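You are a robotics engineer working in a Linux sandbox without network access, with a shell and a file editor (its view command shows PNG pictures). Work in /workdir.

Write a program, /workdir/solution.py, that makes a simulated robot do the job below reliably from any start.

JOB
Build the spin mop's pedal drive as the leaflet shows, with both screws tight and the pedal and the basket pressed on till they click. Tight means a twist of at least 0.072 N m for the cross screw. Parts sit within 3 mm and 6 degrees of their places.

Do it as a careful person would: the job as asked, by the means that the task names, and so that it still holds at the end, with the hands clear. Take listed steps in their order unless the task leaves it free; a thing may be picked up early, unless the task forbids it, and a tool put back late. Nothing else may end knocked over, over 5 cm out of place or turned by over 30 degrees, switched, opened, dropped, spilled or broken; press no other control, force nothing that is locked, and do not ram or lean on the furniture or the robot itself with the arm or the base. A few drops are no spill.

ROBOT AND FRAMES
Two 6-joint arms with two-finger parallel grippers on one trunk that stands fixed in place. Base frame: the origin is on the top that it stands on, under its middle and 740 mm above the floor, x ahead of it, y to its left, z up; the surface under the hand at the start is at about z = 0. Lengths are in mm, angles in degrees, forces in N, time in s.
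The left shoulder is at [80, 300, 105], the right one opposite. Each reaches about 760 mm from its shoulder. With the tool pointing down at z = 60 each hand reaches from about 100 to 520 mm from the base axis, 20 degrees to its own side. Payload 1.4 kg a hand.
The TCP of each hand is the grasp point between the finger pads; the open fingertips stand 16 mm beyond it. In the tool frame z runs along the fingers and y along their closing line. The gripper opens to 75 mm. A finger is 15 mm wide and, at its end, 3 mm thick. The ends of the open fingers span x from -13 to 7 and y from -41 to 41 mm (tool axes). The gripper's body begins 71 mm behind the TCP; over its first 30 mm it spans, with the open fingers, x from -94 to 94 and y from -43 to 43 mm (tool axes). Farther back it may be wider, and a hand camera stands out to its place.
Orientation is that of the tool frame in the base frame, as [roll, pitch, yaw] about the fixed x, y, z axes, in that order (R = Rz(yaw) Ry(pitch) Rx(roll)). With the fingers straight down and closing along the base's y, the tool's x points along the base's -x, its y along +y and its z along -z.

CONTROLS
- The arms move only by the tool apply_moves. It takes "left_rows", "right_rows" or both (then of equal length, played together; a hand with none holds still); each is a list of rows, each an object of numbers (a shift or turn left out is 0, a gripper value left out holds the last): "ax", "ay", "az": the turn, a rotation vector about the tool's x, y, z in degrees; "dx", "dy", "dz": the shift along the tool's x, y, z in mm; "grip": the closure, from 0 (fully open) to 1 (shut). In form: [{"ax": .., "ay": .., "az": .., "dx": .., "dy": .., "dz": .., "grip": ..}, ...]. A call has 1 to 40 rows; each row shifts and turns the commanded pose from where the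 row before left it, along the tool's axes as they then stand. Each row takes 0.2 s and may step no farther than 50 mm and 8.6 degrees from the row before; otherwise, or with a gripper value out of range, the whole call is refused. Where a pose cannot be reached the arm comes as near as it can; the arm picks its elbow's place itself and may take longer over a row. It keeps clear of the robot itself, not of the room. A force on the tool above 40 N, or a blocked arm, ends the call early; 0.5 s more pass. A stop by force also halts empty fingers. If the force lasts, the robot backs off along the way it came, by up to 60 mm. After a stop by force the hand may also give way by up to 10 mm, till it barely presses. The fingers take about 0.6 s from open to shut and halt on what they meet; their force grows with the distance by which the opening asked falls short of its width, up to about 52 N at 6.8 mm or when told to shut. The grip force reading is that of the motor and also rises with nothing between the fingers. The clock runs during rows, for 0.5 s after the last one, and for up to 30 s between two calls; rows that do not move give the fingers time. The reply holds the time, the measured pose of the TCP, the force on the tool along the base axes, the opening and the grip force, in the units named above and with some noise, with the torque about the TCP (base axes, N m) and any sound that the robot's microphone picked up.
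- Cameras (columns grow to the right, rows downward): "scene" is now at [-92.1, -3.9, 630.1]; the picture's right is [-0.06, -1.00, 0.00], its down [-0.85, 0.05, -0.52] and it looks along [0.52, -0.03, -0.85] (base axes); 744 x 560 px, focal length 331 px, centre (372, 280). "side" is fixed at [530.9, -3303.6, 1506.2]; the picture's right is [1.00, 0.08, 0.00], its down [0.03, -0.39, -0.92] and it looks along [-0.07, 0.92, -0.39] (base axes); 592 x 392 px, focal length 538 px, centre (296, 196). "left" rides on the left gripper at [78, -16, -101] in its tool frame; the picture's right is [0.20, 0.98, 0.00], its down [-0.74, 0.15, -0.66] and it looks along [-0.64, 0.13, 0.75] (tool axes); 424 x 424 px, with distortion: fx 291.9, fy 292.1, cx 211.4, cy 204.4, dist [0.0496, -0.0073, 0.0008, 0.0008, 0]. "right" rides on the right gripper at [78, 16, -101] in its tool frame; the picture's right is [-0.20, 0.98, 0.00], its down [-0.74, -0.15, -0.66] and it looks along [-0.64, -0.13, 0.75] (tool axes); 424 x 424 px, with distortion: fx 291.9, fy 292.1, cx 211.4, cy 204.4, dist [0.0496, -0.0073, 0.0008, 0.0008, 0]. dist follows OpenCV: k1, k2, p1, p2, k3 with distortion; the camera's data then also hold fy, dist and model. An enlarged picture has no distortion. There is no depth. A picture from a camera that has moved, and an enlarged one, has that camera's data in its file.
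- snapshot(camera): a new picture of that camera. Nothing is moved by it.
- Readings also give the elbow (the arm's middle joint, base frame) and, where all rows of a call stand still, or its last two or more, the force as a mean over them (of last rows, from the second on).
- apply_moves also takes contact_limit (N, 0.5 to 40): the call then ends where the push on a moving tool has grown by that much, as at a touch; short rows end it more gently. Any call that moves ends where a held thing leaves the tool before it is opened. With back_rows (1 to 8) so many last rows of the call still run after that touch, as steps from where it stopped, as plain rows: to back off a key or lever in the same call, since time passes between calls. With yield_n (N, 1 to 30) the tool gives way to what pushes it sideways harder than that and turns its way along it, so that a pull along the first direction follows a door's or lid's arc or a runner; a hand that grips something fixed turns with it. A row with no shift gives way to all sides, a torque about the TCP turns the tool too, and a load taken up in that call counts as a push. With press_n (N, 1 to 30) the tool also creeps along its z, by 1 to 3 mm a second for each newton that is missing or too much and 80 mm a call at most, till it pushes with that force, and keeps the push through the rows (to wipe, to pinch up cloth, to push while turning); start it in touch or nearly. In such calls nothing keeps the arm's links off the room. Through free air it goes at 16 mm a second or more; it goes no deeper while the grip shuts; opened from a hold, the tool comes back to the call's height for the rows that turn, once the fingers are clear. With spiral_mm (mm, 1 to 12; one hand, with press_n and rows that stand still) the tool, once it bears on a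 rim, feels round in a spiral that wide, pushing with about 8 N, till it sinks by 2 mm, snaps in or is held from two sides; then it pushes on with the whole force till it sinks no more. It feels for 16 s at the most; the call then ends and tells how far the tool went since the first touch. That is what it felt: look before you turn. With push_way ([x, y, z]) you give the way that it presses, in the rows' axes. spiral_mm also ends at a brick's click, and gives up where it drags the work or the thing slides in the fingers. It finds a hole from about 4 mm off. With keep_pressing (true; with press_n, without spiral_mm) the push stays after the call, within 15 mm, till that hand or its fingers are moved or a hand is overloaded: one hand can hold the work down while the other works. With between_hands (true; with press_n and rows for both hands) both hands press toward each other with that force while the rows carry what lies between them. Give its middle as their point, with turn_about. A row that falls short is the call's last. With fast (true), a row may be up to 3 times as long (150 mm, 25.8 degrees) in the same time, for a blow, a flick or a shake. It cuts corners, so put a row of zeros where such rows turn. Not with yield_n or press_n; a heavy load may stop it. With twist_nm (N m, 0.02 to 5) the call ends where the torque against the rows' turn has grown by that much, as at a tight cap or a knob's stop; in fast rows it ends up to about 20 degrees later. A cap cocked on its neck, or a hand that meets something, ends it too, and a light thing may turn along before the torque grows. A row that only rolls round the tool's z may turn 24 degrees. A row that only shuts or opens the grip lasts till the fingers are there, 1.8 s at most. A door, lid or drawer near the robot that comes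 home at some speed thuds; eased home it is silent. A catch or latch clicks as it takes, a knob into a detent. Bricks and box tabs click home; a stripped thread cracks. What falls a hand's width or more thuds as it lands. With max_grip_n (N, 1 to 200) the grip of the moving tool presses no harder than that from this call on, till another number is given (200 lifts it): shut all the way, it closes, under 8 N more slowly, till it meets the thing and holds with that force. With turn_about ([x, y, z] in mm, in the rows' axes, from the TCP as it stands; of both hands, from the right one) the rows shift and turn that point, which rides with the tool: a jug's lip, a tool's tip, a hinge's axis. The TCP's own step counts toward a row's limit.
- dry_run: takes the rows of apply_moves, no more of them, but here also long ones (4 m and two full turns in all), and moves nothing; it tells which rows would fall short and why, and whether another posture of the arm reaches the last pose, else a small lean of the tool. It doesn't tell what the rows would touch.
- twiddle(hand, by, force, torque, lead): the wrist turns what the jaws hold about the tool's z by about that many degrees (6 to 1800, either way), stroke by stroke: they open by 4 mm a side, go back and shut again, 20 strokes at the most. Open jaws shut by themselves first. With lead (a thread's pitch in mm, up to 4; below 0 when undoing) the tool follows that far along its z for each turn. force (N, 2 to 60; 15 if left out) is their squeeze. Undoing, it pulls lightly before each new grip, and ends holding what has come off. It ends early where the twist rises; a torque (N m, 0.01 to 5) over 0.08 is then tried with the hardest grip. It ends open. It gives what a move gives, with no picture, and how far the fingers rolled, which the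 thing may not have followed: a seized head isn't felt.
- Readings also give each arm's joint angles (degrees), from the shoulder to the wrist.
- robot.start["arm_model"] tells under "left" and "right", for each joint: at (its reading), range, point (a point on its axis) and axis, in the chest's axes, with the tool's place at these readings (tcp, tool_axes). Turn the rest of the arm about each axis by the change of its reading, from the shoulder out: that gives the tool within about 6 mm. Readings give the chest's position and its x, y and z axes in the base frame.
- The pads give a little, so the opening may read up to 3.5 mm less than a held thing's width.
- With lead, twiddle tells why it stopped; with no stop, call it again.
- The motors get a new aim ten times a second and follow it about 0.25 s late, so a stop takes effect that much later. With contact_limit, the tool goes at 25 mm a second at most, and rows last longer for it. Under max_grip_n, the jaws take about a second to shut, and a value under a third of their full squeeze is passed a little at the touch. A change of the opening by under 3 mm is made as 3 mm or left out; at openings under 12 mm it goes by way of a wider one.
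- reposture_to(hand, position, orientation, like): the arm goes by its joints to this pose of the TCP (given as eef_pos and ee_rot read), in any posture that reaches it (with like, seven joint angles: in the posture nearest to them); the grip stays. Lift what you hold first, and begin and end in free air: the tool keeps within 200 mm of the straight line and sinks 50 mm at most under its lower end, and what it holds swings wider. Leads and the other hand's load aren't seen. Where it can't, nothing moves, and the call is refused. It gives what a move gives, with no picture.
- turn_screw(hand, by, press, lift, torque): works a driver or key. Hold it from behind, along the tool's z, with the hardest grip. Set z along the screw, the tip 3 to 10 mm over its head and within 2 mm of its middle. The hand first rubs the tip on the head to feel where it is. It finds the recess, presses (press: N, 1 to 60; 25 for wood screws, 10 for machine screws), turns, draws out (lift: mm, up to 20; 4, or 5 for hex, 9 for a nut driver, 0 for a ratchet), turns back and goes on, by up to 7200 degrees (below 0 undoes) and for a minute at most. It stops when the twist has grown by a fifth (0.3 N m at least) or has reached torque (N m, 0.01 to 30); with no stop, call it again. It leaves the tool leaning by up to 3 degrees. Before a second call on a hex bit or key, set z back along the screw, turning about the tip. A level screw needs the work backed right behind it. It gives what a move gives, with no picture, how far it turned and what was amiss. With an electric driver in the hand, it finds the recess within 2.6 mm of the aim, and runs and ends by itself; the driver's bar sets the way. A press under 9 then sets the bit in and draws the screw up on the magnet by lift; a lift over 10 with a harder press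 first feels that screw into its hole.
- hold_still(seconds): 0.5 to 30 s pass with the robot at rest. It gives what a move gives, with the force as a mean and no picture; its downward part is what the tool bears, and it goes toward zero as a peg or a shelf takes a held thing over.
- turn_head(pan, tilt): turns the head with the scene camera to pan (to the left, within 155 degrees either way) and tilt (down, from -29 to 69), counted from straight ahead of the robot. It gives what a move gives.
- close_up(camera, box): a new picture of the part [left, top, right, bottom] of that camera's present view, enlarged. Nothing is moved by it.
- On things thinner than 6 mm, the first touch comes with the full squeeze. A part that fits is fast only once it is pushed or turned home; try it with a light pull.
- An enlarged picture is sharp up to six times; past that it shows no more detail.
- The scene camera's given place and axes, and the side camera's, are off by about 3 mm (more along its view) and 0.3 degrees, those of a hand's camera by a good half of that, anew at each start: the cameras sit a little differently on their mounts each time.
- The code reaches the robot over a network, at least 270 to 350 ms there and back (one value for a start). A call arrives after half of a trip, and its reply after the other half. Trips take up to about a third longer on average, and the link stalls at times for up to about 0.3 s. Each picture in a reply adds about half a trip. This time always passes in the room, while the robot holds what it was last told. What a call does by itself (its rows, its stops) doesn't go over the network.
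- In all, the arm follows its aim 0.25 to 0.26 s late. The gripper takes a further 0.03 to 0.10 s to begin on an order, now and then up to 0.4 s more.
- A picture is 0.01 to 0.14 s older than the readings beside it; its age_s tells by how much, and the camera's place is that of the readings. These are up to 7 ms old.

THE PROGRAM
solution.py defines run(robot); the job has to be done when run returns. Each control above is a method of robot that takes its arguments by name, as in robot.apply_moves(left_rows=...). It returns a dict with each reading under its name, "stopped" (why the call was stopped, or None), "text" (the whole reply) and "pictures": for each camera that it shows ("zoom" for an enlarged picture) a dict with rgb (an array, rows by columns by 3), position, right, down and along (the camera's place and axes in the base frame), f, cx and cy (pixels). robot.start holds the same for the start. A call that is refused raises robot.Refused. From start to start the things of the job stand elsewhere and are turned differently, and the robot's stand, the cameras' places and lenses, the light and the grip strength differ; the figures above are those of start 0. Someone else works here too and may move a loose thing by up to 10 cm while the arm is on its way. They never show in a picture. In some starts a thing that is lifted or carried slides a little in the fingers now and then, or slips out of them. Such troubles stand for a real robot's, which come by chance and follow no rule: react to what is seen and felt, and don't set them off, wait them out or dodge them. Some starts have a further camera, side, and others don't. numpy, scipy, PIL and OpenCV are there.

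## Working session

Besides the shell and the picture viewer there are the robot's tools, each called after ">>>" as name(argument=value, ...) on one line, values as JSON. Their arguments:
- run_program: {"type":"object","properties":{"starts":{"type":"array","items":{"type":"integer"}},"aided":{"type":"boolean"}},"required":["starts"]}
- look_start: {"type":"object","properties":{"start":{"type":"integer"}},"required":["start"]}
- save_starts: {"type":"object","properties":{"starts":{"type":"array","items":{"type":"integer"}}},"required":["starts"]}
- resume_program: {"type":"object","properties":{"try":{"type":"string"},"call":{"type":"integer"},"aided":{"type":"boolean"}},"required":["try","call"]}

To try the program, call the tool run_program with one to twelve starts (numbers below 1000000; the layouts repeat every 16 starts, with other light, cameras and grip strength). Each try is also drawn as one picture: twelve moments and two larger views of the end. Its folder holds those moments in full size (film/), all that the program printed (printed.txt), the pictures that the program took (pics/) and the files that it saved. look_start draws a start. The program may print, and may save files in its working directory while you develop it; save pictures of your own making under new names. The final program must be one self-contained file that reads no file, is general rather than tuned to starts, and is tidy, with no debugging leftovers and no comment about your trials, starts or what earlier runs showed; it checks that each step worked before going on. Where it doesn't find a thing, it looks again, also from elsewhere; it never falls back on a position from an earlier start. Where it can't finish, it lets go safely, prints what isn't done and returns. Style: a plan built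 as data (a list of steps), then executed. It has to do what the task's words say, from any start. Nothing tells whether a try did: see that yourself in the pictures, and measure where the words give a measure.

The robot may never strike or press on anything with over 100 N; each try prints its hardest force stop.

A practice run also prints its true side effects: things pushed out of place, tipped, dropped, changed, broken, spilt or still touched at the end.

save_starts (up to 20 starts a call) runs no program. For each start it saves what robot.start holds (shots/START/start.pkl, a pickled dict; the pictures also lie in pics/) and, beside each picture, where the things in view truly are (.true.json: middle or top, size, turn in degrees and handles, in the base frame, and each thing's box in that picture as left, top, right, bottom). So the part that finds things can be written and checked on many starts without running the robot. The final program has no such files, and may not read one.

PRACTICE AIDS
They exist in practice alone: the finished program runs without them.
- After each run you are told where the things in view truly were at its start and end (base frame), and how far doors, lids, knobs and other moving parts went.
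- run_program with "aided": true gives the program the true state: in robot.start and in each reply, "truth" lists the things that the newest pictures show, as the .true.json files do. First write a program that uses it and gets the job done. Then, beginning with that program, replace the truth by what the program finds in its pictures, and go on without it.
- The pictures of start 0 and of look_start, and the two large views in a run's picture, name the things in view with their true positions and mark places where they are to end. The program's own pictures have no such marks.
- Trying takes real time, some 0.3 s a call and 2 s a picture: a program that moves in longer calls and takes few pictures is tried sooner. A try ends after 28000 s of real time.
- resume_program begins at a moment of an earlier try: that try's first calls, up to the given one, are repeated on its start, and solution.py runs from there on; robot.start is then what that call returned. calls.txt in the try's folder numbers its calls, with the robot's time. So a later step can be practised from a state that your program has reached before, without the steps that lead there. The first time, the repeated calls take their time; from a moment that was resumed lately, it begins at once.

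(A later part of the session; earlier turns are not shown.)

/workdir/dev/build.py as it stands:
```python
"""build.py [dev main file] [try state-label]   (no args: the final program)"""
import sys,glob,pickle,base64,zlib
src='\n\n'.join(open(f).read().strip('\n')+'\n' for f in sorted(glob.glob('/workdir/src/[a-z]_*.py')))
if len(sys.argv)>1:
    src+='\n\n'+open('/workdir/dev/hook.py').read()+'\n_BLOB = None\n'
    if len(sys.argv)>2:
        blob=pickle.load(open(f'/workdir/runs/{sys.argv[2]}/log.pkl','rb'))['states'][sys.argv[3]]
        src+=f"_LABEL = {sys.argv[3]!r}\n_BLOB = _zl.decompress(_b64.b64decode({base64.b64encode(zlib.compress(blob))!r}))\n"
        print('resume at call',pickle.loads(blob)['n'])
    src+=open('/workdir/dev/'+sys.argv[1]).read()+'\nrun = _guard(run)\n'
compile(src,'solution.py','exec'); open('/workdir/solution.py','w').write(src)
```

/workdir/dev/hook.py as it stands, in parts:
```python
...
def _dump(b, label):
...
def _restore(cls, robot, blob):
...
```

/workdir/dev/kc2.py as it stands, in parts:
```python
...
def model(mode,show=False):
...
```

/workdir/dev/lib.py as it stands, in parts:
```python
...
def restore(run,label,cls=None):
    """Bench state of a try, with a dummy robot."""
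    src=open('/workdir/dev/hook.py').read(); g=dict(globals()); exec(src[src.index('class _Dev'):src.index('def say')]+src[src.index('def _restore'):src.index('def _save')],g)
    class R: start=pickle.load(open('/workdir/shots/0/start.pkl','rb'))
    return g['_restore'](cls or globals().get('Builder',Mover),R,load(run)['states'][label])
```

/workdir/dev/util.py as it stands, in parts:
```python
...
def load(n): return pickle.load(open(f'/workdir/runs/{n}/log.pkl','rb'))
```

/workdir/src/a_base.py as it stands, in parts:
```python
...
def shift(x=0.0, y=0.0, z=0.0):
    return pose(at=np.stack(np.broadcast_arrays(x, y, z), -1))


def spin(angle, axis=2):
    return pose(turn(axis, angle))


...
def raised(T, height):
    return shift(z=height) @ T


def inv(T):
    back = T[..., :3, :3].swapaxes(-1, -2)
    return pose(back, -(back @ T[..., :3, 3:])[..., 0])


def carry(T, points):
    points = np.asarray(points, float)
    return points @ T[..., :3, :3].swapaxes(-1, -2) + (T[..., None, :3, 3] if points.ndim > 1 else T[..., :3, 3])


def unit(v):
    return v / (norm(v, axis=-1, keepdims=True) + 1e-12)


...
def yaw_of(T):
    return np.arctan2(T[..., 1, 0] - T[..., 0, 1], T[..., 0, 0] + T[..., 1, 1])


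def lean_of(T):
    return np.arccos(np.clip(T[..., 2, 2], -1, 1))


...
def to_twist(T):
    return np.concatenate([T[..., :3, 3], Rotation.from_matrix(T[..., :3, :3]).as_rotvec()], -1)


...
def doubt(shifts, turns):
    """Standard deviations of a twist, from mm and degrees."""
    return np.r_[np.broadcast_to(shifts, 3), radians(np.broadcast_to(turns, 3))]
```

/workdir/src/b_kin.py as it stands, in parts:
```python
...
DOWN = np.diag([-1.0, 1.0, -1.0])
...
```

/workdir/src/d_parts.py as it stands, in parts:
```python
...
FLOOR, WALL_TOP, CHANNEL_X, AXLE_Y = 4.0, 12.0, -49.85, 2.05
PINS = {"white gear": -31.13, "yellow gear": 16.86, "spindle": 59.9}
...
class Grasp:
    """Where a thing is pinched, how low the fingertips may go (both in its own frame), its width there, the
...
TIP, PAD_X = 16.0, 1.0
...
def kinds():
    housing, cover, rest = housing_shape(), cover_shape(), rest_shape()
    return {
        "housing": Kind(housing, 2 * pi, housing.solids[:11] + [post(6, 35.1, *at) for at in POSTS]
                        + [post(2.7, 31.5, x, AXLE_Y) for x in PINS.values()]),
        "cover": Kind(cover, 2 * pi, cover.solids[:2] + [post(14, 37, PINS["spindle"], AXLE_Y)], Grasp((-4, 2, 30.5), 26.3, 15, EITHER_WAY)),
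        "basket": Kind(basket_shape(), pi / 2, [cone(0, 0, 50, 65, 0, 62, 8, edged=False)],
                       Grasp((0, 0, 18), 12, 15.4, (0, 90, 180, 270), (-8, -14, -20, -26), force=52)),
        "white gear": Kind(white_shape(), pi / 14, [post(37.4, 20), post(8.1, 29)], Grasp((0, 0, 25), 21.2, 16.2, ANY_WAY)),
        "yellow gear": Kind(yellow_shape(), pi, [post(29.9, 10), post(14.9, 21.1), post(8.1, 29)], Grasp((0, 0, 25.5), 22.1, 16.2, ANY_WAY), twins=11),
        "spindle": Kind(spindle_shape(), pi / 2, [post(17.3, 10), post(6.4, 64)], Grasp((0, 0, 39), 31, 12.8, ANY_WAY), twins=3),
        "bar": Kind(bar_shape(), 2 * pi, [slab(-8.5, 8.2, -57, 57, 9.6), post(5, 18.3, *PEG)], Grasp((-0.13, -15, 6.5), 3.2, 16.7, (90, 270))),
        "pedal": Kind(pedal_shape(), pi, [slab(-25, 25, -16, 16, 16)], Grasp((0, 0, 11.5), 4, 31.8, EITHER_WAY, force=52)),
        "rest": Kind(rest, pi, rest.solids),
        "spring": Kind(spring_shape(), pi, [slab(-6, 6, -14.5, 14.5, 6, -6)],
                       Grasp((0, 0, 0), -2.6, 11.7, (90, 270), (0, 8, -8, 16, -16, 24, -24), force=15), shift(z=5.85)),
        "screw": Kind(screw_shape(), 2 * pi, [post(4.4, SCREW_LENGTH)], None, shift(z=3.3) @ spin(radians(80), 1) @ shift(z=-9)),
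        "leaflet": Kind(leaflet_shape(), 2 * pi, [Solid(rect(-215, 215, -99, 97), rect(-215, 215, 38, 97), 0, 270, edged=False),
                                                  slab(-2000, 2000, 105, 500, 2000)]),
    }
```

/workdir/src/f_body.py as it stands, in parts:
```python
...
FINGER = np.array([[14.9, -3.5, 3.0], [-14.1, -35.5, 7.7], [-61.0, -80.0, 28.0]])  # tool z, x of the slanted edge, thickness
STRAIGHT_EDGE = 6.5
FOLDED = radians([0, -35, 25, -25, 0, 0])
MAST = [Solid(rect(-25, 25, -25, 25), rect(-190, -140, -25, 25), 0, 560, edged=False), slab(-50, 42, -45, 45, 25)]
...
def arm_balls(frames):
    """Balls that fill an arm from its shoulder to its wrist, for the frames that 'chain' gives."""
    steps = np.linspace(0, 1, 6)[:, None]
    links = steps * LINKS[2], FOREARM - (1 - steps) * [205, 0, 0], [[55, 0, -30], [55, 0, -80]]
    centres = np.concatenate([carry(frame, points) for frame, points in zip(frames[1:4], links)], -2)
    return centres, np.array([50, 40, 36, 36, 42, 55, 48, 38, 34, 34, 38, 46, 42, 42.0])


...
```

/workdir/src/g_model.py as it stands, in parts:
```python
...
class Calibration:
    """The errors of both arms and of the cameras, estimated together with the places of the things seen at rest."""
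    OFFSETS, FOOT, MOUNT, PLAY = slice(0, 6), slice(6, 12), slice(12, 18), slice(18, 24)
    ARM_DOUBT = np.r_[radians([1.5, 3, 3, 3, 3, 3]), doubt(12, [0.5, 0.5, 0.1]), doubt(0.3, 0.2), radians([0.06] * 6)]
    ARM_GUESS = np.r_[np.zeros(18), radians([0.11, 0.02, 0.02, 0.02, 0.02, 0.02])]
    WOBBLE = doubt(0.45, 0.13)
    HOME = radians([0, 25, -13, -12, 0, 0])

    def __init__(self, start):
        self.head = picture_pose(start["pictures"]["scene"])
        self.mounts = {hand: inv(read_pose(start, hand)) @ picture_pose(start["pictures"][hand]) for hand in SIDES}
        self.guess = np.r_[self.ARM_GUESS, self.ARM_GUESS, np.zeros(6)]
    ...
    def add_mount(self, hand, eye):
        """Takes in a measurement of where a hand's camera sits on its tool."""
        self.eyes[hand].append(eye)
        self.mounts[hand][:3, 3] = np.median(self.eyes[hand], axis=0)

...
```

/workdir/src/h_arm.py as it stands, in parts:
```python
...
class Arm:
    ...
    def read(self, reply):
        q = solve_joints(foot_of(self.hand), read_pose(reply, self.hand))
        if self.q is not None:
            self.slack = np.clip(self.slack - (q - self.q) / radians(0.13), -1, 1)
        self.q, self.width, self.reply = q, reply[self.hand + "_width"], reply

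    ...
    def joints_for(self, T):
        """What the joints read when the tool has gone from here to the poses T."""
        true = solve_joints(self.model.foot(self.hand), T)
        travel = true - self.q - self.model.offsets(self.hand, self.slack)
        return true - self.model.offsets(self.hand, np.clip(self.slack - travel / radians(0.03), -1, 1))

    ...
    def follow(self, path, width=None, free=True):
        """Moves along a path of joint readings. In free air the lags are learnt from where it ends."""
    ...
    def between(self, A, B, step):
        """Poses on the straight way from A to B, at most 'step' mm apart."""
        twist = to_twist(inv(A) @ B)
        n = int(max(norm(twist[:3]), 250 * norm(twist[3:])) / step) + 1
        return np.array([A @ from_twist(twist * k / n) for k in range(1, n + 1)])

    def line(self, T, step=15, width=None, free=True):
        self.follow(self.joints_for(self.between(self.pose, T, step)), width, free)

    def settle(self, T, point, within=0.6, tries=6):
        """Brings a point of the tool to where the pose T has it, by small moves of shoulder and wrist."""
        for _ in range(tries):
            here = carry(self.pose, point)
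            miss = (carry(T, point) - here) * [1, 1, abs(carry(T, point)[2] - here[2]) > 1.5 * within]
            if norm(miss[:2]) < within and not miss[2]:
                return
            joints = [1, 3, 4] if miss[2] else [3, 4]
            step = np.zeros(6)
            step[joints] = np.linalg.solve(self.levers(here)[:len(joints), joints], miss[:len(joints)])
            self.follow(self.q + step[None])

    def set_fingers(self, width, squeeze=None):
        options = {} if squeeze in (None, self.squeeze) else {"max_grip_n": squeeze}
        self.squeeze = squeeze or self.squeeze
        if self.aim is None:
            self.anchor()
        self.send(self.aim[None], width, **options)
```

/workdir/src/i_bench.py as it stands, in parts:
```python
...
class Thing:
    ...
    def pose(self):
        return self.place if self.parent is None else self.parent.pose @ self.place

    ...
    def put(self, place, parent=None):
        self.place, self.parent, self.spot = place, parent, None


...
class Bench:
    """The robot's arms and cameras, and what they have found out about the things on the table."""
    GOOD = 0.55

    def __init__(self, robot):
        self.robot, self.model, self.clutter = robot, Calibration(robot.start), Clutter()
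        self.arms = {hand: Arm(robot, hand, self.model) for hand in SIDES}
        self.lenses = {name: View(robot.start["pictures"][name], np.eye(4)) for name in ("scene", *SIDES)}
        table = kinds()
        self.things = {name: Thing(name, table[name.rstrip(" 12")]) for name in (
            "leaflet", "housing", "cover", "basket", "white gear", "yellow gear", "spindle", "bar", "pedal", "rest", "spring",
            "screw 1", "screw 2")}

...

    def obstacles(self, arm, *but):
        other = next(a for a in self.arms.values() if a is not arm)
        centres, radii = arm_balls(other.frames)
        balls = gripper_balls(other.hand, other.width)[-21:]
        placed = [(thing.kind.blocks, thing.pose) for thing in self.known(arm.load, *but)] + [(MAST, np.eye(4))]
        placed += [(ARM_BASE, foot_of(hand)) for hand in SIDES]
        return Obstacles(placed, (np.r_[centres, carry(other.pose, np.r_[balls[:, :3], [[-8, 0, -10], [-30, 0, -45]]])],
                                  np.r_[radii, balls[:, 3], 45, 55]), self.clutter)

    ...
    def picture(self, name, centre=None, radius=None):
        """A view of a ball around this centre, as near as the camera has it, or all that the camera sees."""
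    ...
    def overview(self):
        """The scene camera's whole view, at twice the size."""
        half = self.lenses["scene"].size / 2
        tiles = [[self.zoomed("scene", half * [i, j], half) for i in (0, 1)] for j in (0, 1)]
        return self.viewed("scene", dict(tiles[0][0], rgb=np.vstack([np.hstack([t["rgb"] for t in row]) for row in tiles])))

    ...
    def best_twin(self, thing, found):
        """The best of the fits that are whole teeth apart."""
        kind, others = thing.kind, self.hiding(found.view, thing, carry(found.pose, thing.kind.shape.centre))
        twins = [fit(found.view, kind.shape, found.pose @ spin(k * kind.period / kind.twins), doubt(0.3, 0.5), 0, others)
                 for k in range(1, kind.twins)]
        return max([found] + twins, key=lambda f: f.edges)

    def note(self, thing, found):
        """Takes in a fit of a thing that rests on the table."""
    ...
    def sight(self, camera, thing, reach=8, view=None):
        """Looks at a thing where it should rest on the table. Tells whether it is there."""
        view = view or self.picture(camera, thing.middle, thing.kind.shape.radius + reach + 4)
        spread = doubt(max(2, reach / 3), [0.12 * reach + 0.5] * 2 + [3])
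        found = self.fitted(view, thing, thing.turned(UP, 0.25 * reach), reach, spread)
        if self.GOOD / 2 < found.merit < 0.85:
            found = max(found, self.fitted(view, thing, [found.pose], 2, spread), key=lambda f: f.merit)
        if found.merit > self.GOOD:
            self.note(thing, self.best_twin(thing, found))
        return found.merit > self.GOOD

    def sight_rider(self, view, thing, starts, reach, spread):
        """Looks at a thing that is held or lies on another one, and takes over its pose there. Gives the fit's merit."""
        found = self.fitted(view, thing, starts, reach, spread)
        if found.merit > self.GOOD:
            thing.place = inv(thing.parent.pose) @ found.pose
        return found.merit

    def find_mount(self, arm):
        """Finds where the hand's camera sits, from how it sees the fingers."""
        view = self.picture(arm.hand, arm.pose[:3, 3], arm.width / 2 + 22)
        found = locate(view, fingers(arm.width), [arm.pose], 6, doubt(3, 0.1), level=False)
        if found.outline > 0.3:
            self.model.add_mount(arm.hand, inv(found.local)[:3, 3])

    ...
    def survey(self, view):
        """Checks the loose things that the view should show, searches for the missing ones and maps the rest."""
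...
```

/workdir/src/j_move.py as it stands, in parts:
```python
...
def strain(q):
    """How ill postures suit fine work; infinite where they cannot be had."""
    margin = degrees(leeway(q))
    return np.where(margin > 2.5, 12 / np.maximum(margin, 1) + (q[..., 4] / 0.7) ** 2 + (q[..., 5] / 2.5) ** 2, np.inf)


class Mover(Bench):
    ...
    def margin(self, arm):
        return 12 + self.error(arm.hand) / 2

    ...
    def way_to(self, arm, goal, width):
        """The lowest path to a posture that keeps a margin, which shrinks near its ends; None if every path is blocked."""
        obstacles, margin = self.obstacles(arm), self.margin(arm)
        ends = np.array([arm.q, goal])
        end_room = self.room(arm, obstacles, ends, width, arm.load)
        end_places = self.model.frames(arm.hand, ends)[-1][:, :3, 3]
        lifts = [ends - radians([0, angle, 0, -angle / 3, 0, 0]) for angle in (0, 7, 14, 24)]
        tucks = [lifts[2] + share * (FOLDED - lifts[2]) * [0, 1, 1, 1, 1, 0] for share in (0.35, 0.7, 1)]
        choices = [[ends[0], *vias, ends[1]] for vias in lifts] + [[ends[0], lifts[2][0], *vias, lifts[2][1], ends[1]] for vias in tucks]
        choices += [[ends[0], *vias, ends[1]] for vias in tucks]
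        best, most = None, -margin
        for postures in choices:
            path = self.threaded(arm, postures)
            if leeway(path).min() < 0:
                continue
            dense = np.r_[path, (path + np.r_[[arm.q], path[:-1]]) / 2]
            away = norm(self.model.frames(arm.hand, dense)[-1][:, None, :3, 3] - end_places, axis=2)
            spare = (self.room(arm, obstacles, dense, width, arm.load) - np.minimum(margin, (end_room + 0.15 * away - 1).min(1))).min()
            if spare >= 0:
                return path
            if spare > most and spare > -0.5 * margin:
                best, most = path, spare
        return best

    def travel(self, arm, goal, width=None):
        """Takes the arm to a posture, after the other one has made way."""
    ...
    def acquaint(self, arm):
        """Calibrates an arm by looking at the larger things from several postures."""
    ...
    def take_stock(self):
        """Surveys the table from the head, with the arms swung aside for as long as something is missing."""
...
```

```bash
cd /workdir && python3 - <<'E'
def sub(f,a,b,n=1):
    s=open(f).read(); assert a in s,(f,a); open(f,'w').write(s.replace(a,b) if n==0 else s.replace(a,b,n))
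sub('src/i_bench.py','''    def obstacles(self, arm, *but):
        other = next(a for a in self.arms.values() if a is not arm)
        centres, radii = arm_balls(other.frames)
''','''    def obstacles(self, arm, *but, parked=True):
        """What is in the way of an arm, with the other arm folded up or where it now is."""
        other = next(a for a in self.arms.values() if a is not arm)
        frames = self.model.frames(other.hand, FOLDED) if parked else other.frames
        centres, radii = arm_balls(frames)
''')
sub('src/i_bench.py','carry(other.pose, np.r_[balls','carry(frames[-1], np.r_[balls')
sub('src/i_bench.py','''        if found.merit > self.GOOD:
            self.note(thing, self.best_twin(thing, found))
        return found.merit > self.GOOD
''','''        if found.merit > self.GOOD and found.share > 0.2:
            self.note(thing, found)
        return found.merit > self.GOOD
''')
sub('src/i_bench.py','GOOD = 0.55','GOOD = 0.6')
sub('src/i_bench.py','self.GOOD / 2 < found.merit < 0.85','self.GOOD / 2 < found.merit < 0.75')
sub('src/j_move.py','self.obstacles(arm), self.margin(arm)','self.obstacles(arm, parked=False), self.margin(arm)')
sub('src/g_model.py','doubt(12, [0.5, 0.5, 0.1]), doubt(0.3, 0.2)','doubt(14, [0.5, 0.5, 0.1]), doubt(0.4, 0.2)')
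sub('src/i_bench.py','''            self.model.add_mount(arm.hand, inv(found.local)[:3, 3])''','''            eye = inv(found.local)[:3, 3]
            self.model.add_mount(arm.hand, eye + FINGERS_SEEM_NEARER * unit(eye))''')
sub('src/f_body.py','STRAIGHT_EDGE = 6.5\n','STRAIGHT_EDGE, FINGERS_SEEM_NEARER = 6.5, 1.4\n')
sub('src/d_parts.py','Grasp((-0.13, -15, 6.5), 3.2,','Grasp((-0.13, -15, 7), 4.3,')
sub('src/h_arm.py','''            miss = (carry(T, point) - here) * [1, 1, abs(carry(T, point)[2] - here[2]) > 1.5 * within]
''','''            miss = (carry(T, point) - here) * [1, 1, abs(carry(T, point)[2] - here[2]) > 2]
''')
sub('src/h_arm.py','''    def set_fingers(''','''    def lower(self, T, step=5.0):
        """Goes straight to the pose in short steps, till something is in the way. Gives how far short it has stayed."""
        way = unit(T[:3, 3] - self.pose[:3, 3])
        for stage in self.between(self.pose, T, step):
            self.follow(self.joints_for(stage[None]), free=False)
            if (stage[:3, 3] - self.pose[:3, 3]) @ way > 2.2:
                break
        return (T[:3, 3] - self.pose[:3, 3]) @ way

    def set_fingers(''')
E
cat > src/k_hand.py <<'E'
# ---------------------------------------------------------------- taking and setting down

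class Lost(Trouble):
    """A thing is not where it was thought to be."""


@dataclass
class Hold:
    """A way to move a thing: the arm, the tool's pose in the thing's frame and the thing's pose at the end."""
    cost: float
    arm: Arm = None
    grasp: np.ndarray = None
    goal: np.ndarray = None


def tips_height(tools):
    return carry(tools, [PAD_X, 0, TIP])[..., 2]


class Handler(Mover):
    """Picks things up and brings them somewhere."""
    GAP, LET_GO, IN_HAND = 5.0, 2.0, doubt([1.2, 0.5, 1.0], [1.5, 3, 3])

    def awkward(self, arm, tools, others):
        """The cost of working at these poses, from which the tool must also get to the other ones."""
        q = arm.joints_for(tools)
        return strain(q) + 0.3 * strain(arm.joints_for(others)) + 2 * lean_of(tools @ pose(DOWN)) ** 2 + np.maximum(q[..., 1] - 0.9, 0)

    def crowded(self, arm, obstacles, tools, others, width):
        """The cost of having little room at these poses and on the way to the other ones."""
        ends = arm.joints_for(tools), arm.joints_for(others)
        room = np.min([self.room(arm, obstacles, ends[0] + share * (ends[1] - ends[0]), width) for share in (0, 0.4, 1)], axis=0)
        return np.where(room > -7, np.exp(-np.maximum(room, -7) / 2.5), np.inf)

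    def backed_off(self, thing, tools, height):
        """The tool's poses, drawn back along the fingers till their tips are so high over the thing."""
        top = carry(thing.pose, thing.kind.shape.corners)[:, 2].max()
        return tools @ shift(z=np.maximum(top + height - tips_height(tools), 0) / np.minimum(tools[..., 2, 2], -0.3))

    def pick_costs(self, arm, thing):
        tools = thing.pose @ thing.kind.grasp.poses
        looks = self.backed_off(thing, tools, 30)
        costs = self.awkward(arm, tools, looks)
        can = np.isfinite(costs)
        if can.any():
            costs[can] += self.crowded(arm, self.obstacles(arm, thing), tools[can], looks[can], thing.kind.grasp.width + 2 * self.GAP)
        return costs

    def best_hold(self, arm, thing, pick_costs, goals, lift):
        """The arm's cheapest way to take the thing and to let it down by 'lift' mm to one of the goals."""
        grasps, best = thing.kind.grasp.poses, Hold(np.inf)
        tools = goals[:, None] @ grasps
        costs = pick_costs + self.awkward(arm, tools, raised(tools, lift))
        order = np.argsort(costs, axis=None)[:min(np.isfinite(costs).sum(), 1500)]
        obstacles = self.obstacles(arm, thing)
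        for first in range(0, len(order), 100):
            i, j = np.unravel_index(order[first:first + 100], costs.shape)
            if costs[i[0], j[0]] > best.cost:
                break
            total = costs[i, j] + self.crowded(arm, obstacles, tools[i, j], raised(tools[i, j], lift), thing.kind.grasp.width + 2 * self.LET_GO)
            k = np.argmin(total)
            if total[k] < best.cost:
                best = Hold(total[k], arm, grasps[j[k]], goals[i[k]])
        return best

    def choose_hold(self, thing, goals, lift):
        holds = [self.best_hold(arm, thing, self.pick_costs(arm, thing), goals, lift) for arm in self.arms.values()]
        return min(holds, key=lambda hold: hold.cost)

    def see_before_pick(self, arm, thing, reach):
        if not self.sight(arm.hand, thing.parent or thing, reach):
            raise Lost(f"the {thing.name} is not where it was seen")
        if thing.parent:
            self.find_spring(self.picture(arm.hand, thing.middle, 22), thing.place)

    def find_spring(self, view, place):
        spring = self.things["spring"]
        starts = spring.parent.pose @ pose(place[:3, :3], place[:3, 3]) @ spin(radians(np.arange(0, 360, 30)), 1)
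        return self.sight_rider(view, spring, starts, 2, doubt([1, 1, 0.4], [0.7, 12, 1.5]))

    def pick(self, thing, hold):
        arm, grasp = hold.arm, thing.kind.grasp
        self.acquaint(arm)
        self.travel(arm, arm.joints_for(self.backed_off(thing, thing.pose @ hold.grasp, 30)), grasp.width + 2 * self.GAP)
        self.see_before_pick(arm, thing, 12)
        arm.line(self.backed_off(thing, thing.pose @ hold.grasp, 5))
        self.see_before_pick(arm, thing, 4)
        target = thing.pose @ hold.grasp
        arm.settle(self.backed_off(thing, target, 5), [0, 0, TIP])
        short = arm.lower(target)
        say('pick short', short, 'miss', carry(inv(target) @ arm.pose, [0, 0, TIP]) - [0, 0, TIP])
        arm.set_fingers(0, grasp.force)
        say('closed', arm.width, arm.reply[arm.hand + '_grip_force'], 'miss', carry(inv(target) @ arm.pose, [0, 0, TIP]) - [0, 0, TIP])
        pinch = carry(inv(arm.pose) @ thing.pose, grasp.centre) - carry(inv(hold.grasp), grasp.centre)
        arm.load = thing
        thing.put(shift(pinch[0], 0, pinch[2]) @ inv(hold.grasp), arm)
        arm.line(raised(arm.pose, 25), 8)
        self.see_load(arm)

    def see_load(self, arm, reach=3):
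        thing = arm.load
        view = self.picture(arm.hand, thing.middle, thing.kind.shape.radius + reach + 3)
        return self.sight_rider(view, thing, [thing.pose], reach, self.IN_HAND) > self.GOOD

    def over(self, arm, seat, height):
        """The tool's pose that has its load so high over a seat in the housing."""
        return raised(self.things["housing"].pose @ seat, height) @ inv(arm.load.place)

    def line_up(self, arm, seat, height):
        """Brings the load to just over its seat, looking at the housing and the load on the way."""
        housing = self.things["housing"]
        self.travel(arm, arm.joints_for(self.over(arm, seat, height + 22)))
        self.see_load(arm)
        self.sight(arm.hand, housing, 8)
        arm.line(self.over(arm, seat, height), 8)
        self.sight(arm.hand, housing, 4)
        arm.settle(self.over(arm, seat, height), arm.load.place[:3, 3])

    def let_go(self, arm, parent):
        thing = arm.load
        place = inv(parent.pose) @ thing.pose
        arm.follow(arm.q[None], free=False)
        arm.set_fingers(thing.kind.grasp.width + 2 * self.LET_GO)
        arm.load = None
        thing.put(place, parent)
        arm.line(self.backed_off(thing, arm.pose, 25), 6)
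E
cat > dev/m2.py <<'E'
def seats_for(b,name):
    h=b.things['housing']
    if name=='bar': return shift(CHANNEL_X,-45,FLOOR)[None],9
    if name=='spring':
        end=carry(b.things['bar'].place,[0,57,0])[1]; ph=spin(np.arctan2(*b.things['spring'].place[[0,2],2]),1)
        return shift(-52.5,(end+44.6)/2,9.9)@spin(np.array([0,pi]))@ph,9
    if name=='yellow gear': return shift(PINS[name],AXLE_Y,FLOOR)@spin(radians(np.arange(0,360,15))),27.5
    yy=yaw_of(b.things['yellow gear'].place) if name in('spindle','white gear') else 0
    if name=='spindle': return shift(PINS[name],AXLE_Y,FLOOR)@spin(pi+pi/12-yy*22/12+np.arange(12)*pi/6),22.5
    if name=='white gear': return shift(PINS[name],AXLE_Y,FLOOR)@spin(pi/28-(yy-pi)*10/28+np.arange(28)*pi/14),27.5
    if name=='cover': return shift(z=WALL_TOP)[None],56
def put_in(b,name):
    t=b.things[name]; h=b.things['housing']
    if name=='spring': t.put(shift(z=11.7),b.things['rest']); say(b.find_spring(b.picture('scene',t.middle,25),t.place)); t.kind.grasp.__dict__.pop('poses',None); t.kind.grasp.leans=(-degrees(np.arctan2(*t.place[[0,2],2])),)
    seats,entry=seats_for(b,name); hold=b.choose_hold(t,h.pose@seats,entry+26); seat=inv(h.pose)@hold.goal
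    arm=hold.arm; say(name,'hold',hold.cost,arm.hand,'tilt',degrees(lean_of(hold.goal@hold.grasp@pose(DOWN))),'q',degrees(arm.joints_for(t.pose@hold.grasp)),degrees(arm.joints_for(hold.goal@hold.grasp)))
    b.pick(t,hold)
    b.line_up(arm,seat,entry+4)
    rel=lambda: (lambda x:np.r_[x[:3],degrees(x[3:])])(to_twist(inv(h.pose@seat)@t.pose))
    say('lined up',rel())
    short=arm.lower(b.over(arm,seat,-2)); say('short',short,rel(),arm.force)
    b.picture(arm.hand); b.picture('scene',h.middle,110)
    b.let_go(arm,h)
    v=b.picture(arm.hand); b.sight(arm.hand,h,4,v)
    b.sight_rider(b.picture(arm.hand,t.middle,t.kind.shape.radius+8),t,[h.pose@seat,t.pose],4,doubt(2,3)); say('after',rel())
def run(robot):
    names=['bar','spring','yellow gear','spindle','white gear','cover']
    if _BLOB: b=_restore(Handler,robot,_BLOB); names=names[names.index(_LABEL):]
    else: b=Handler(robot); b.survey(b.overview()); b.take_stock()
    for name in names:
        _dump(b,name); put_in(b,name)
    _dump(b,'end')
E
python dev/build.py m2.py; cd dev; cat > t7.py <<'E'
from lib import *
say=print
exec(open('m2.py').read())
b=restore(sys.argv[1],sys.argv[2],Handler); h=b.things['housing']
for name in ['bar','spring','yellow gear','spindle','white gear','cover']:
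    t=b.things[name]; t0=time.time()
    if name=='spring': t.put(shift(z=11.7),b.things['rest'])
    seats,entry=seats_for(b,name); hold=b.choose_hold(t,h.pose@seats,entry+26); arm=hold.arm
    if arm: print(name,'hold',round(hold.cost,2),arm.hand,'tilt',degrees(lean_of(hold.goal@hold.grasp@pose(DOWN))).round(),'q',degrees(arm.joints_for(t.pose@hold.grasp)).round(),degrees(arm.joints_for(hold.goal@hold.grasp)).round(),round(time.time()-t0,2))
    else: print(name,'none')
    t.put(inv(h.pose)@hold.goal if arm else seats[0],h)
E
for n in 16 19 23; do python t7.py 012_start$n stock; done
```

```text
bar hold 5.12 left tilt 8.0 q [-84. -19.  54. -40.  -6. -47.] [-42.  45. -26. -26.   4.  27.] 0.01
spring hold 13.38 left tilt 24.0 q [-31.  18.  16. -52.  17.  43.] [-40.  49. -31. -39.  10.  23.] 0.01
yellow gear hold 1.33 right tilt 16.0 q [ 15.   0.  34. -50.   1.   2.] [ 30.  31.  -6. -40.  -4. -14.] 0.03
spindle hold 2.08 right tilt 16.0 q [ -7.  12.  18. -41.  12.  47.] [ 26.  24.   2. -41.  -1.  -5.] 0.02
white gear hold 1.8 left tilt 24.0 q [-26. -18.  50. -56.  -3.  -7.] [-42.  43. -25. -42.   2.   6.] 0.04
cover hold 7.31 left tilt 32.0 q [-17.  38.  -5. -16.  27. -56.] [-30.  47. -24. -33. -31. 108.] 0.01
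bar none
spring hold 8.23 left tilt 24.0 q [-33.  32.  -4. -48.  13.  32.] [-46.  47. -28. -37.  16.  39.] 0.01
yellow gear hold 1.36 right tilt 16.0 q [ 10.  35. -12. -39.   2.   7.] [ 28.  22.   6. -44.  -1.  -2.] 0.02
spindle hold 1.63 right tilt 16.0 q [ -3.  35. -15. -36.  -2.  -8.] [ 23.  17.  11. -44.  -1.  -2.] 0.02
white gear hold 1.58 right tilt 24.0 q [ 73.  36. -12. -48.   1.   3.] [ 34.  21.  10. -54.  -2.  -4.] 0.05
cover hold 5.38 left tilt 32.0 q [-20.  18.  12. -37.  32.  79.] [-44.  45. -31. -36. -24. -46.] 0.01
bar hold 12.2 right tilt 32.0 q [ 73.  31.  -1. -31.  32.  88.] [ 24.  18.  19. -70.   0.   0.] 0.01
spring hold 8.33 right tilt 24.0 q [ 45.  56. -45. -35.  -6. -13.] [ 24.   7.  32. -62.   0.   1.] 0.01
yellow gear hold 1.25 right tilt 16.0 q [ 75.   7.  27. -49.   2.   6.] [ 34.  19.  11. -45.   1.   5.] 0.04
spindle hold 1.66 right tilt 8.0 q [ 24. -22.  49. -34.  -3. -25.] [ 40.  29.  -5. -31.  -1.  -6.] 0.03
white gear hold 2.3 left tilt 32.0 q [-16. -14.  50. -68.   1.   2.] [-53.  42. -21. -53.   1.   2.] 0.04
cover none
```

>>> run_program(starts=[16,18], aided=true)

```text
start 16: the program ran to its end; ended at 361 s after 301 calls; force stops 0; side effects: none; picture: runs/013_start16/film.png
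truly, at the start (base frame, mm): gear housing middle [406.0, -62.0, 18.0], turned -104.0 degrees; toothed bar middle [83.0, 128.0, 10.0], turned 140.0 degrees; return spring middle [401.0, 127.0, 12.0], turned 106.0 degrees; yellow gear middle [336.0, -227.0, 15.0], turned -73.0 degrees; red spindle middle [394.0, -335.0, 32.0], turned -108.0 degrees; white gear middle [275.0, 192.0, 15.0], turned 54.0 degrees; gear cover middle [410.0, 322.0, 19.0], turned 103.0 degrees; spin basket middle [543.0, -256.0, 31.0], turned 88.0 degrees; pedal middle [361.0, -454.0, 8.0], turned -17.0 degrees; screw block middle [249.0, -336.0, 6.0], turned -90.0 degrees; spring rest middle [401.0, 126.0, 5.0], turned -74.0 degrees; leaflet middle [615.0, 150.0, 133.0], turned -90.0 degrees; cross screwdriver middle [200.0, -60.0, 15.0], turned -121.0 degrees
truly, at the end (base frame, mm): gear housing middle [406.0, -63.0, 18.0], turned -104.0 degrees; toothed bar middle [403.0, -10.0, 17.0], turned -104.0 degrees; return spring middle [401.0, 131.0, 12.0], turned 105.0 degrees; red spindle middle [422.0, -129.0, 37.0], turned -129.0 degrees; gear cover middle [434.0, -71.0, 32.0], turned -104.0 degrees; spin basket middle [543.0, -256.0, 31.0], turned 88.0 degrees; pedal middle [361.0, -454.0, 8.0], turned -17.0 degrees; spring rest middle [401.0, 130.0, 5.0], turned -75.0 degrees; screw block middle [249.0, -336.0, 6.0], turned -90.0 degrees; cross screwdriver middle [200.0, -60.0, 15.0], turned -121.0 degrees; leaflet middle [615.0, 150.0, 133.0], turned -90.0 degrees

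start 18: the program ran to its end; ended at 121 s after 89 calls; force stops 0; side effects: none; picture: runs/013_start18/film.png
truly, at the start (base frame, mm): gear housing middle [366.0, -124.0, 18.0], turned -88.0 degrees; toothed bar middle [345.0, 61.0, 10.0], turned -102.0 degrees; return spring middle [448.0, 30.0, 12.0], turned 79.0 degrees; yellow gear middle [177.0, -309.0, 15.0], turned -57.0 degrees; red spindle middle [533.0, -158.0, 32.0], turned 176.0 degrees; white gear middle [123.0, 130.0, 15.0], turned 178.0 degrees; gear cover middle [376.0, 200.0, 19.0], turned 176.0 degrees; cross screw middle [492.0, -178.0, 3.0], turned -1.0 degrees; spin basket middle [407.0, -394.0, 31.0], turned 94.0 degrees; pedal middle [547.0, -275.0, 8.0], turned -150.0 degrees; screw block middle [253.0, -353.0, 6.0], turned -91.0 degrees; leaflet middle [608.0, 121.0, 133.0], turned -89.0 degrees; spring rest middle [448.0, 29.0, 5.0], turned -101.0 degrees; cross screwdriver middle [226.0, -82.0, 15.0], turned -97.0 degrees
truly, at the end (base frame, mm): gear housing middle [366.0, -124.0, 18.0], turned -89.0 degrees; toothed bar middle [349.0, -75.0, 17.0], turned -89.0 degrees; return spring middle [448.0, 30.0, 12.0], turned 79.0 degrees; yellow gear middle [177.0, -309.0, 15.0], turned -57.0 degrees; red spindle middle [533.0, -158.0, 32.0], turned 176.0 degrees; white gear middle [123.0, 130.0, 15.0], turned 178.0 degrees; gear cover middle [376.0, 200.0, 19.0], turned 176.0 degrees; cross screw middle [492.0, -178.0, 3.0], turned -1.0 degrees; spin basket middle [407.0, -394.0, 31.0], turned 94.0 degrees; pedal middle [547.0, -275.0, 8.0], turned -150.0 degrees; spring rest middle [448.0, 29.0, 5.0], turned -101.0 degrees; leaflet middle [608.0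, 121.0, 133.0], turned -89.0 degrees; screw block middle [253.0, -353.0, 6.0], turned -91.0 degrees; cross screwdriver middle [226.0, -82.0, 15.0], turned -97.0 degrees
ne 1662, in run
    _dump(b,name); put_in(b,name)
                   ~~~~~~^^^^^^^^
  File "solution.py", line 1648, in put_in
    b.pick(t,hold)
    ~~~~~~^^^^^^^^
  File "solution.py", line 1514, in pick
    arm.line(self.backed_off(thing, thing.pose @ hold.grasp, 5))
    ~~~~~~~~^^^^^^^^^^^^^^^^^^^^^^^^^^^^^^^^^^^^^^^^^^^^^^^^^^^^
  File "solution.py", line 1008, in line
    self.follow(self.joints_for(self.between(self.pose, T, step)), width, free)
    ~~~~~~~~~~~^^^^^^^^^^^^^^^^^^^^^^^^^^^^^^^^^^^^^^^^^^^^^^^^^^^^^^^^^^^^^^^^
  File "solution.py", line 993, in follow
    raise Trouble(f"the {self.hand} hand cannot reach that far")
<run_path>.Trouble: the left hand cannot reach that far
```

```bash
cd /workdir && grep -v "fit scene" runs/013_start16/log.txt | cut -c1-200 | sed -n '1,200p'
```

```text
[46 52s] === STATE bar
[46 52s] bar hold 5.115187560040805 left tilt 7.999999999999981 q [-83.71 -19.23  53.64 -39.89  -5.84 -46.55] [-42.05  44.95 -26.03 -26.05   3.7   27.24]
[49 54s]   fit left cover 1.00/0.96 sh0.69 d [1.6 3.1 8.2] r [-1.4 -1.8  1.9]
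[52 59s]   fit left housing 0.95/0.87 sh0.68 d [-0.9 -1.4  1.1] r [-1.   0.7  0.1]
[55 64s]   fit left cover 0.97/0.98 sh0.63 d [-0.3 -1.3  0.8] r [0.2 0.1 0.2]
[58 72s]   fit left housing 0.98/0.97 sh0.78 d [-0.9 -0.1  0.1] r [ 0.1  0.1 -0.1]
[58 72s]   fit left yellow gear 0.92/0.90 sh0.28 d [0.5 0.8 0.5] r [-0.4 -0.8  1. ]
[60 76s]   fit left bar 0.86/0.88 sh0.98 d [1.1 1.2 1.1] r [-0.5 -1.1 -0.1]
[62 78s]   fit left bar 0.91/0.86 sh1.00 d [0.5 0.4 0.6] r [-0.6 -1.  -0.1]
[71 88s] pick short -1.5682009778161352 miss [ 1.1  -0.72  1.55]
[72 90s] closed 16.0 30.4 miss [ 1.06 -0.64  2.94]
[74 92s]   fit left bar (held) 0.89/0.78 sh0.48 d [ 0.2  0.1 -0.2] r [-3.7 -0.4  0.8]
[76 97s]   fit left bar (held) 0.94/0.80 sh0.52 d [0.1 0.1 0.1] r [-0.2  0.1 -0.1]
[77 97s]   fit left housing 0.93/0.93 sh0.50 d [0.6 1.1 0.7] r [-0.3  0.2  0. ]
[79 99s]   fit left housing 0.91/0.92 sh0.45 d [-0.2 -0.1  0.1] r [-0.2  0.1  0. ]
[83 104s] lined up [-0.2   0.37 12.78  0.63  0.96 -0.28]
[86 107s] short 6.175563756194549 [-0.32 -0.39  4.24  0.23  0.34 -0.08] [ 0.4 -0.4  4.2]
[92 113s]   fit left housing 0.91/0.93 sh0.64 d [ 0.1 -0.4  0.8] r [-0.   0.1 -0. ]
[93 113s]   fit left bar 0.94/0.88 sh0.84 d [-1.6  0.4  5.1] r [ 1.   3.2 -0.2]
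[93 113s] after [-0.03 -2.23  5.08 -3.31  0.15 -0.2 ]
[93 113s] === STATE spring
[94 113s] 0.798
[94 113s] spring hold 6.0966293929875075 left tilt 23.934092290862974 q [-30.13  16.    16.98 -50.83  14.59  46.36] [-39.57  45.81 -27.85 -41.63   8.37  25.79]
[96 117s]   fit left rest 0.89/0.89 sh1.00 d [ 0.   0.2 -2.1] r [-0.2 -0.1  0. ]
[97 117s]   fit left spring 0.69/0.69 sh0.87 d [ 4.5  1.6 -2.1] r [ 9.9  1.2 -0.5]
[99 120s]   fit left rest 0.85/0.79 sh0.96 d [ 1.2 -0.4 -0.2] r [ 0.  -0.5 -0. ]
[100 120s]   fit left spring 0.68/0.68 sh0.86 d [0.4 0.4 0.4] r [29.6  7.8 -0.1]
[129 151s] pick short 3.331259869585529 miss [-1.55  0.45 -3.39]
[130 153s] closed 0.4 0.0 miss [-2.13  2.71 -3.5 ]
[132 155s]   fit left spring (held) 0.05/0.05 sh0.46 d [-3.   3.1 -2.7] r [ 0.2 -2.5  1.1]
[134 160s]   fit left spring (held) 0.15/0.15 sh0.52 d [-2.1  3.2 -2. ] r [ 0.7 -2.  -0.3]
[135 160s]   fit left housing 0.98/0.94 sh0.43 d [-0.   0.5 -0.3] r [0.1 0.  0.1]
[137 162s]   fit left housing 1.00/0.94 sh0.46 d [-0.6 -0.5  1.4] r [-0.   0.1 -0.1]
[143 169s] lined up [ 5.5  -0.4  14.49 -0.43 -0.04  0.45]
[147 174s] short 0.33016128788805843 [-0.94 -0.57 -1.4  -0.3  -0.03 -0.01] [-0.2 -0.7  1.6]
[153 178s]   fit left housing 1.00/0.94 sh0.46 d [-0.  0. -0.] r [-0.   0.   0.1]
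[154 178s]   fit left spring 0.17/0.17 sh0.90 d [-5.5 -0.   5.5] r [-0.9  1.  -0.2]
[154 178s] after [-0.94 -0.57 -1.4  -0.3  -0.03 -0.01]
[154 178s] === STATE yellow gear
[154 178s] yellow gear hold 1.3295433174049431 right tilt 15.984311475543377 q [ 14.84   0.23  33.69 -49.88   0.68   2.31] [ 30.15  30.47  -6.26 -39.74  -3.96 -13.98]
[158 186s]   fit right housing 0.64/0.70 sh0.76 d [ -3.9 -19.8  -5.5] r [-2.2  3.7  3.9]
[158 186s]   fit right housing 0.65/0.71 sh0.76 d [ 0.2  0.1 -0.2] r [ 0.  0. -0.]
[158 186s]   fit right rest 0.96/0.93 sh0.94 d [ 8.2  1.2 -6. ] r [-4.4 -1.6 -2.9]
[161 192s]   fit right housing 0.97/0.88 sh0.58 d [ 1.3  6.5 -4.7] r [-0.7  0.4  0. ]
[164 200s]   fit right housing 0.72/0.87 sh0.67 d [-0.   4.2 -0.3] r [ 0.6 -0.4 -0.3]
[164 200s]   fit right cover 0.00/0.00 sh0.00 d [0. 0. 0.] r [0. 0. 0.]
[164 200s]   fit right white gear 0.91/0.89 sh1.00 d [ 0.3  0.7 -0.2] r [ 0.6  0.5 -0.5]
[164 200s]   fit right rest 0.00/0.00 sh0.00 d [0. 0. 0.] r [0. 0. 0.]
[167 205s]   fit right housing 0.88/0.89 sh0.56 d [0.5 1.1 2.3] r [-0.6  0.6  0.4]
[169 209s]   fit right yellow gear 0.99/0.90 sh1.00 d [ 1.6 -0.  -1.2] r [-0.3 -0.2 -0.1]
[171 211s]   fit right yellow gear 0.98/0.88 sh0.99 d [ 1.2 -0.1 -0.6] r [-0.2 -0.  -0. ]
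[175 216s] pick short -0.0015824504996643223 miss [0.36 0.31 0.01]
[176 218s] closed 14.8 26.1 miss [0.49 0.18 0.39]
[178 219s]   fit right yellow gear (held) 0.99/0.88 sh0.89 d [-0.6 -0.6  0.4] r [ 0.3 -0.2 -0. ]
[180 222s]   fit right yellow gear (held) 0.97/0.86 sh0.90 d [ 0.1  0.  -0.1] r [-0.1 -0.  -0. ]
[181 222s]   fit right housing 0.99/0.92 sh0.55 d [-0.8 -0.5 -0.1] r [-0.1 -0.2 -0. ]
[183 225s]   fit right housing 0.99/0.92 sh0.64 d [-0.2 -0.2  0.5] r [ 0.  -0.1 -0. ]
[184 227s] lined up [ 0.28 -0.28 30.49 -0.1   0.22  0.3 ]
[186 229s] short 25.592692921327565 [ 0.12 -0.03 23.6  -0.09  0.11  0.15] [0.3 0.4 0.8]
[192 234s]   fit right housing 0.99/0.94 sh0.63 d [0.8 0.4 0.4] r [ 0.1 -0.3  0. ]
[193 234s]   fit right yellow gear 0.97/0.85 sh0.82 d [-0.1 -0.4  0.5] r [ 0.  -0.2  0. ]
[193 234s] after [-0.32  0.13  0.47 -0.24  0.04  0.01]
[193 234s] === STATE spindle
[193 234s] spindle hold 2.346646660289774 right tilt 16.109246100603826 q [ -6.18  16.37  12.77 -35.06  11.62  49.31] [ 24.42  27.89  -4.62 -34.78  -1.1   -1.11]
[195 238s]   fit right spindle 0.98/0.88 sh1.00 d [1.5 0.8 0.7] r [-0.1 -0.1  0.1]
[197 240s]   fit right spindle 0.96/0.88 sh1.00 d [-0.3 -1.2 -0.2] r [-0.   0.1 -0.1]
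[206 250s] pick short 0.14420465098769192 miss [-0.4  -0.24 -0.14]
[207 252s] closed 11.8 31.5 miss [0.27 0.36 0.17]
[209 253s]   fit right spindle (held) 0.98/0.83 sh0.87 d [-0.1 -0.5 -0.3] r [-0.1  0.5 -0.1]
[211 256s]   fit right spindle (held) 0.96/0.84 sh0.87 d [ 0.1  0.  -0.1] r [ 0.  -0.1 -0. ]
[212 256s]   fit right housing 0.81/0.89 sh0.61 d [-0.7  0.2 -0.1] r [ 0.  -0.1  0.4]
[214 259s]   fit right housing 0.92/0.93 sh0.58 d [ 0.7  0.  -0.1] r [ 0.1 -0.  -0.2]
[218 264s] lined up [-0.38 -0.1  25.25  0.47  0.29 -0.07]
[220 266s] short 20.402217467541814 [ 0.26 -0.21 18.39  0.39  0.03 -0.15] [-1.2 -0.8  1.6]
[226 272s]   fit right housing 0.92/0.89 sh0.67 d [ 1.9  1.8 -2. ] r [-0.7 -0.6 -0.1]
[227 272s]   fit right spindle 0.91/0.84 sh0.98 d [-1.  -1.1  1.9] r [ 0.3 -0.  -0.1]
[227 272s] after [-1.34 -0.18  1.88  0.26 -0.19 -0.11]
[227 272s] === STATE white gear
[227 272s] white gear hold 1.806343202065607 left tilt 24.375683512463244 q [-25.46 -19.73  50.58 -56.42  -4.75  -5.18] [-41.75  40.43 -21.38 -45.17   0.7    7.83]
[230 279s]   fit left white gear 0.93/0.84 sh0.99 d [-0.1 -0.4  0.2] r [-0.1 -0.  -0.1]
[232 281s]   fit left white gear 0.93/0.81 sh0.96 d [-0.3  0.8 -0.5] r [0.1 0.2 0.1]
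[237 286s] pick short -1.2342684163824067 miss [ 1.34 -1.08  1.17]
[238 288s] closed 14.8 25.6 miss [ 1.77 -0.53  1.36]
[240 290s]   fit left white gear (held) 0.90/0.83 sh0.88 d [ 0.1  0.3 -0. ] r [-0.3 -0.1  0.1]
[242 293s]   fit left white gear (held) 0.95/0.85 sh0.88 d [ 0.  -0.  -0.1] r [0. 0. 0.]
[243 293s]   fit left housing 0.98/0.93 sh0.34 d [ 0.4 -0.5  0.6] r [-0.1 -0.2  0.1]
[245 296s]   fit left housing 0.97/0.90 sh0.42 d [0.5 0.4 0.3] r [-0.  0.  0.]
[250 302s] lined up [-0.56 -0.18 29.55  0.16  0.04 -0.08]
[251 303s] short 32.20753432666642 [ 1.33 -1.28 30.25 -0.18 -0.26  0.05] [ 2.7 -3.8  1.8]
[257 309s]   fit left housing 0.91/0.85 sh0.31 d [-0.3 -0.1 -0.2] r [-0.   0.   0.1]
[258 309s]   fit left white gear 0.99/0.89 sh0.63 d [-0.3  0.2  0.7] r [-0.1 -0.2 -0.9]
[258 309s] after [-0.21  0.09  0.68 -0.1  -0.17 -0.86]
[258 309s] === STATE cover
[258 309s] cover hold 6.0914825068385765 left tilt 24.051188347405052 q [-13.32  30.88   1.11 -22.35  19.76 -58.83] [-31.88  46.15 -27.4  -28.59 -24.5  111.72]
[260 313s]   fit left cover 1.00/1.00 sh0.49 d [-1.7  0.6  1.3] r [ 0.   1.4 -0.1]
[262 315s]   fit left cover 1.00/0.98 sh0.49 d [0.1 0.3 0.3] r [0.2 0.7 0.2]
[269 323s] pick short 1.1060899152773693 miss [-1.45 -0.53 -1.1 ]
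[270 324s] closed 15.6 30.6 miss [-1.82 -0.55  0.73]
[272 326s]   fit left cover (held) 1.00/0.97 sh0.42 d [-0.3  0.4 -0.7] r [0.3 0.2 0.1]
[274 333s]   fit left cover (held) 1.00/0.96 sh0.42 d [0.  0.  0.1] r [-0.2 -0.   0. ]
[275 333s]   fit left housing 1.00/1.00 sh0.02 d [-0.6  0.2 -0.4] r [-0.6 -0.2 -0.2]
[277 335s]   fit left housing 1.00/1.00 sh0.03 d [-0.9  0.4 -0.1] r [-0.7 -0.1 -0.2]
[281 340s] lined up [-0.17  0.57 59.99 -0.86  0.52  0.01]
[294 354s] short 3.3498052341105864 [ 1.91  0.67  1.44  0.05 -0.54  0.02] [ 6.1 -3.2  5.6]
[300 360s]   fit left housing 1.00/0.99 sh0.08 d [-0.9  0.1 -0.8] r [-1.  0.  0.]
[301 360s]   fit left cover 1.00/0.97 sh0.51 d [ 0.  -1.4  1.7] r [ 0.1 -0.5  0.3]
[301 360s] after [1.29 0.51 1.7  0.46 0.21 0.26]
[301 360s] === STATE end
[301 360s] cpu 27.061329052
```

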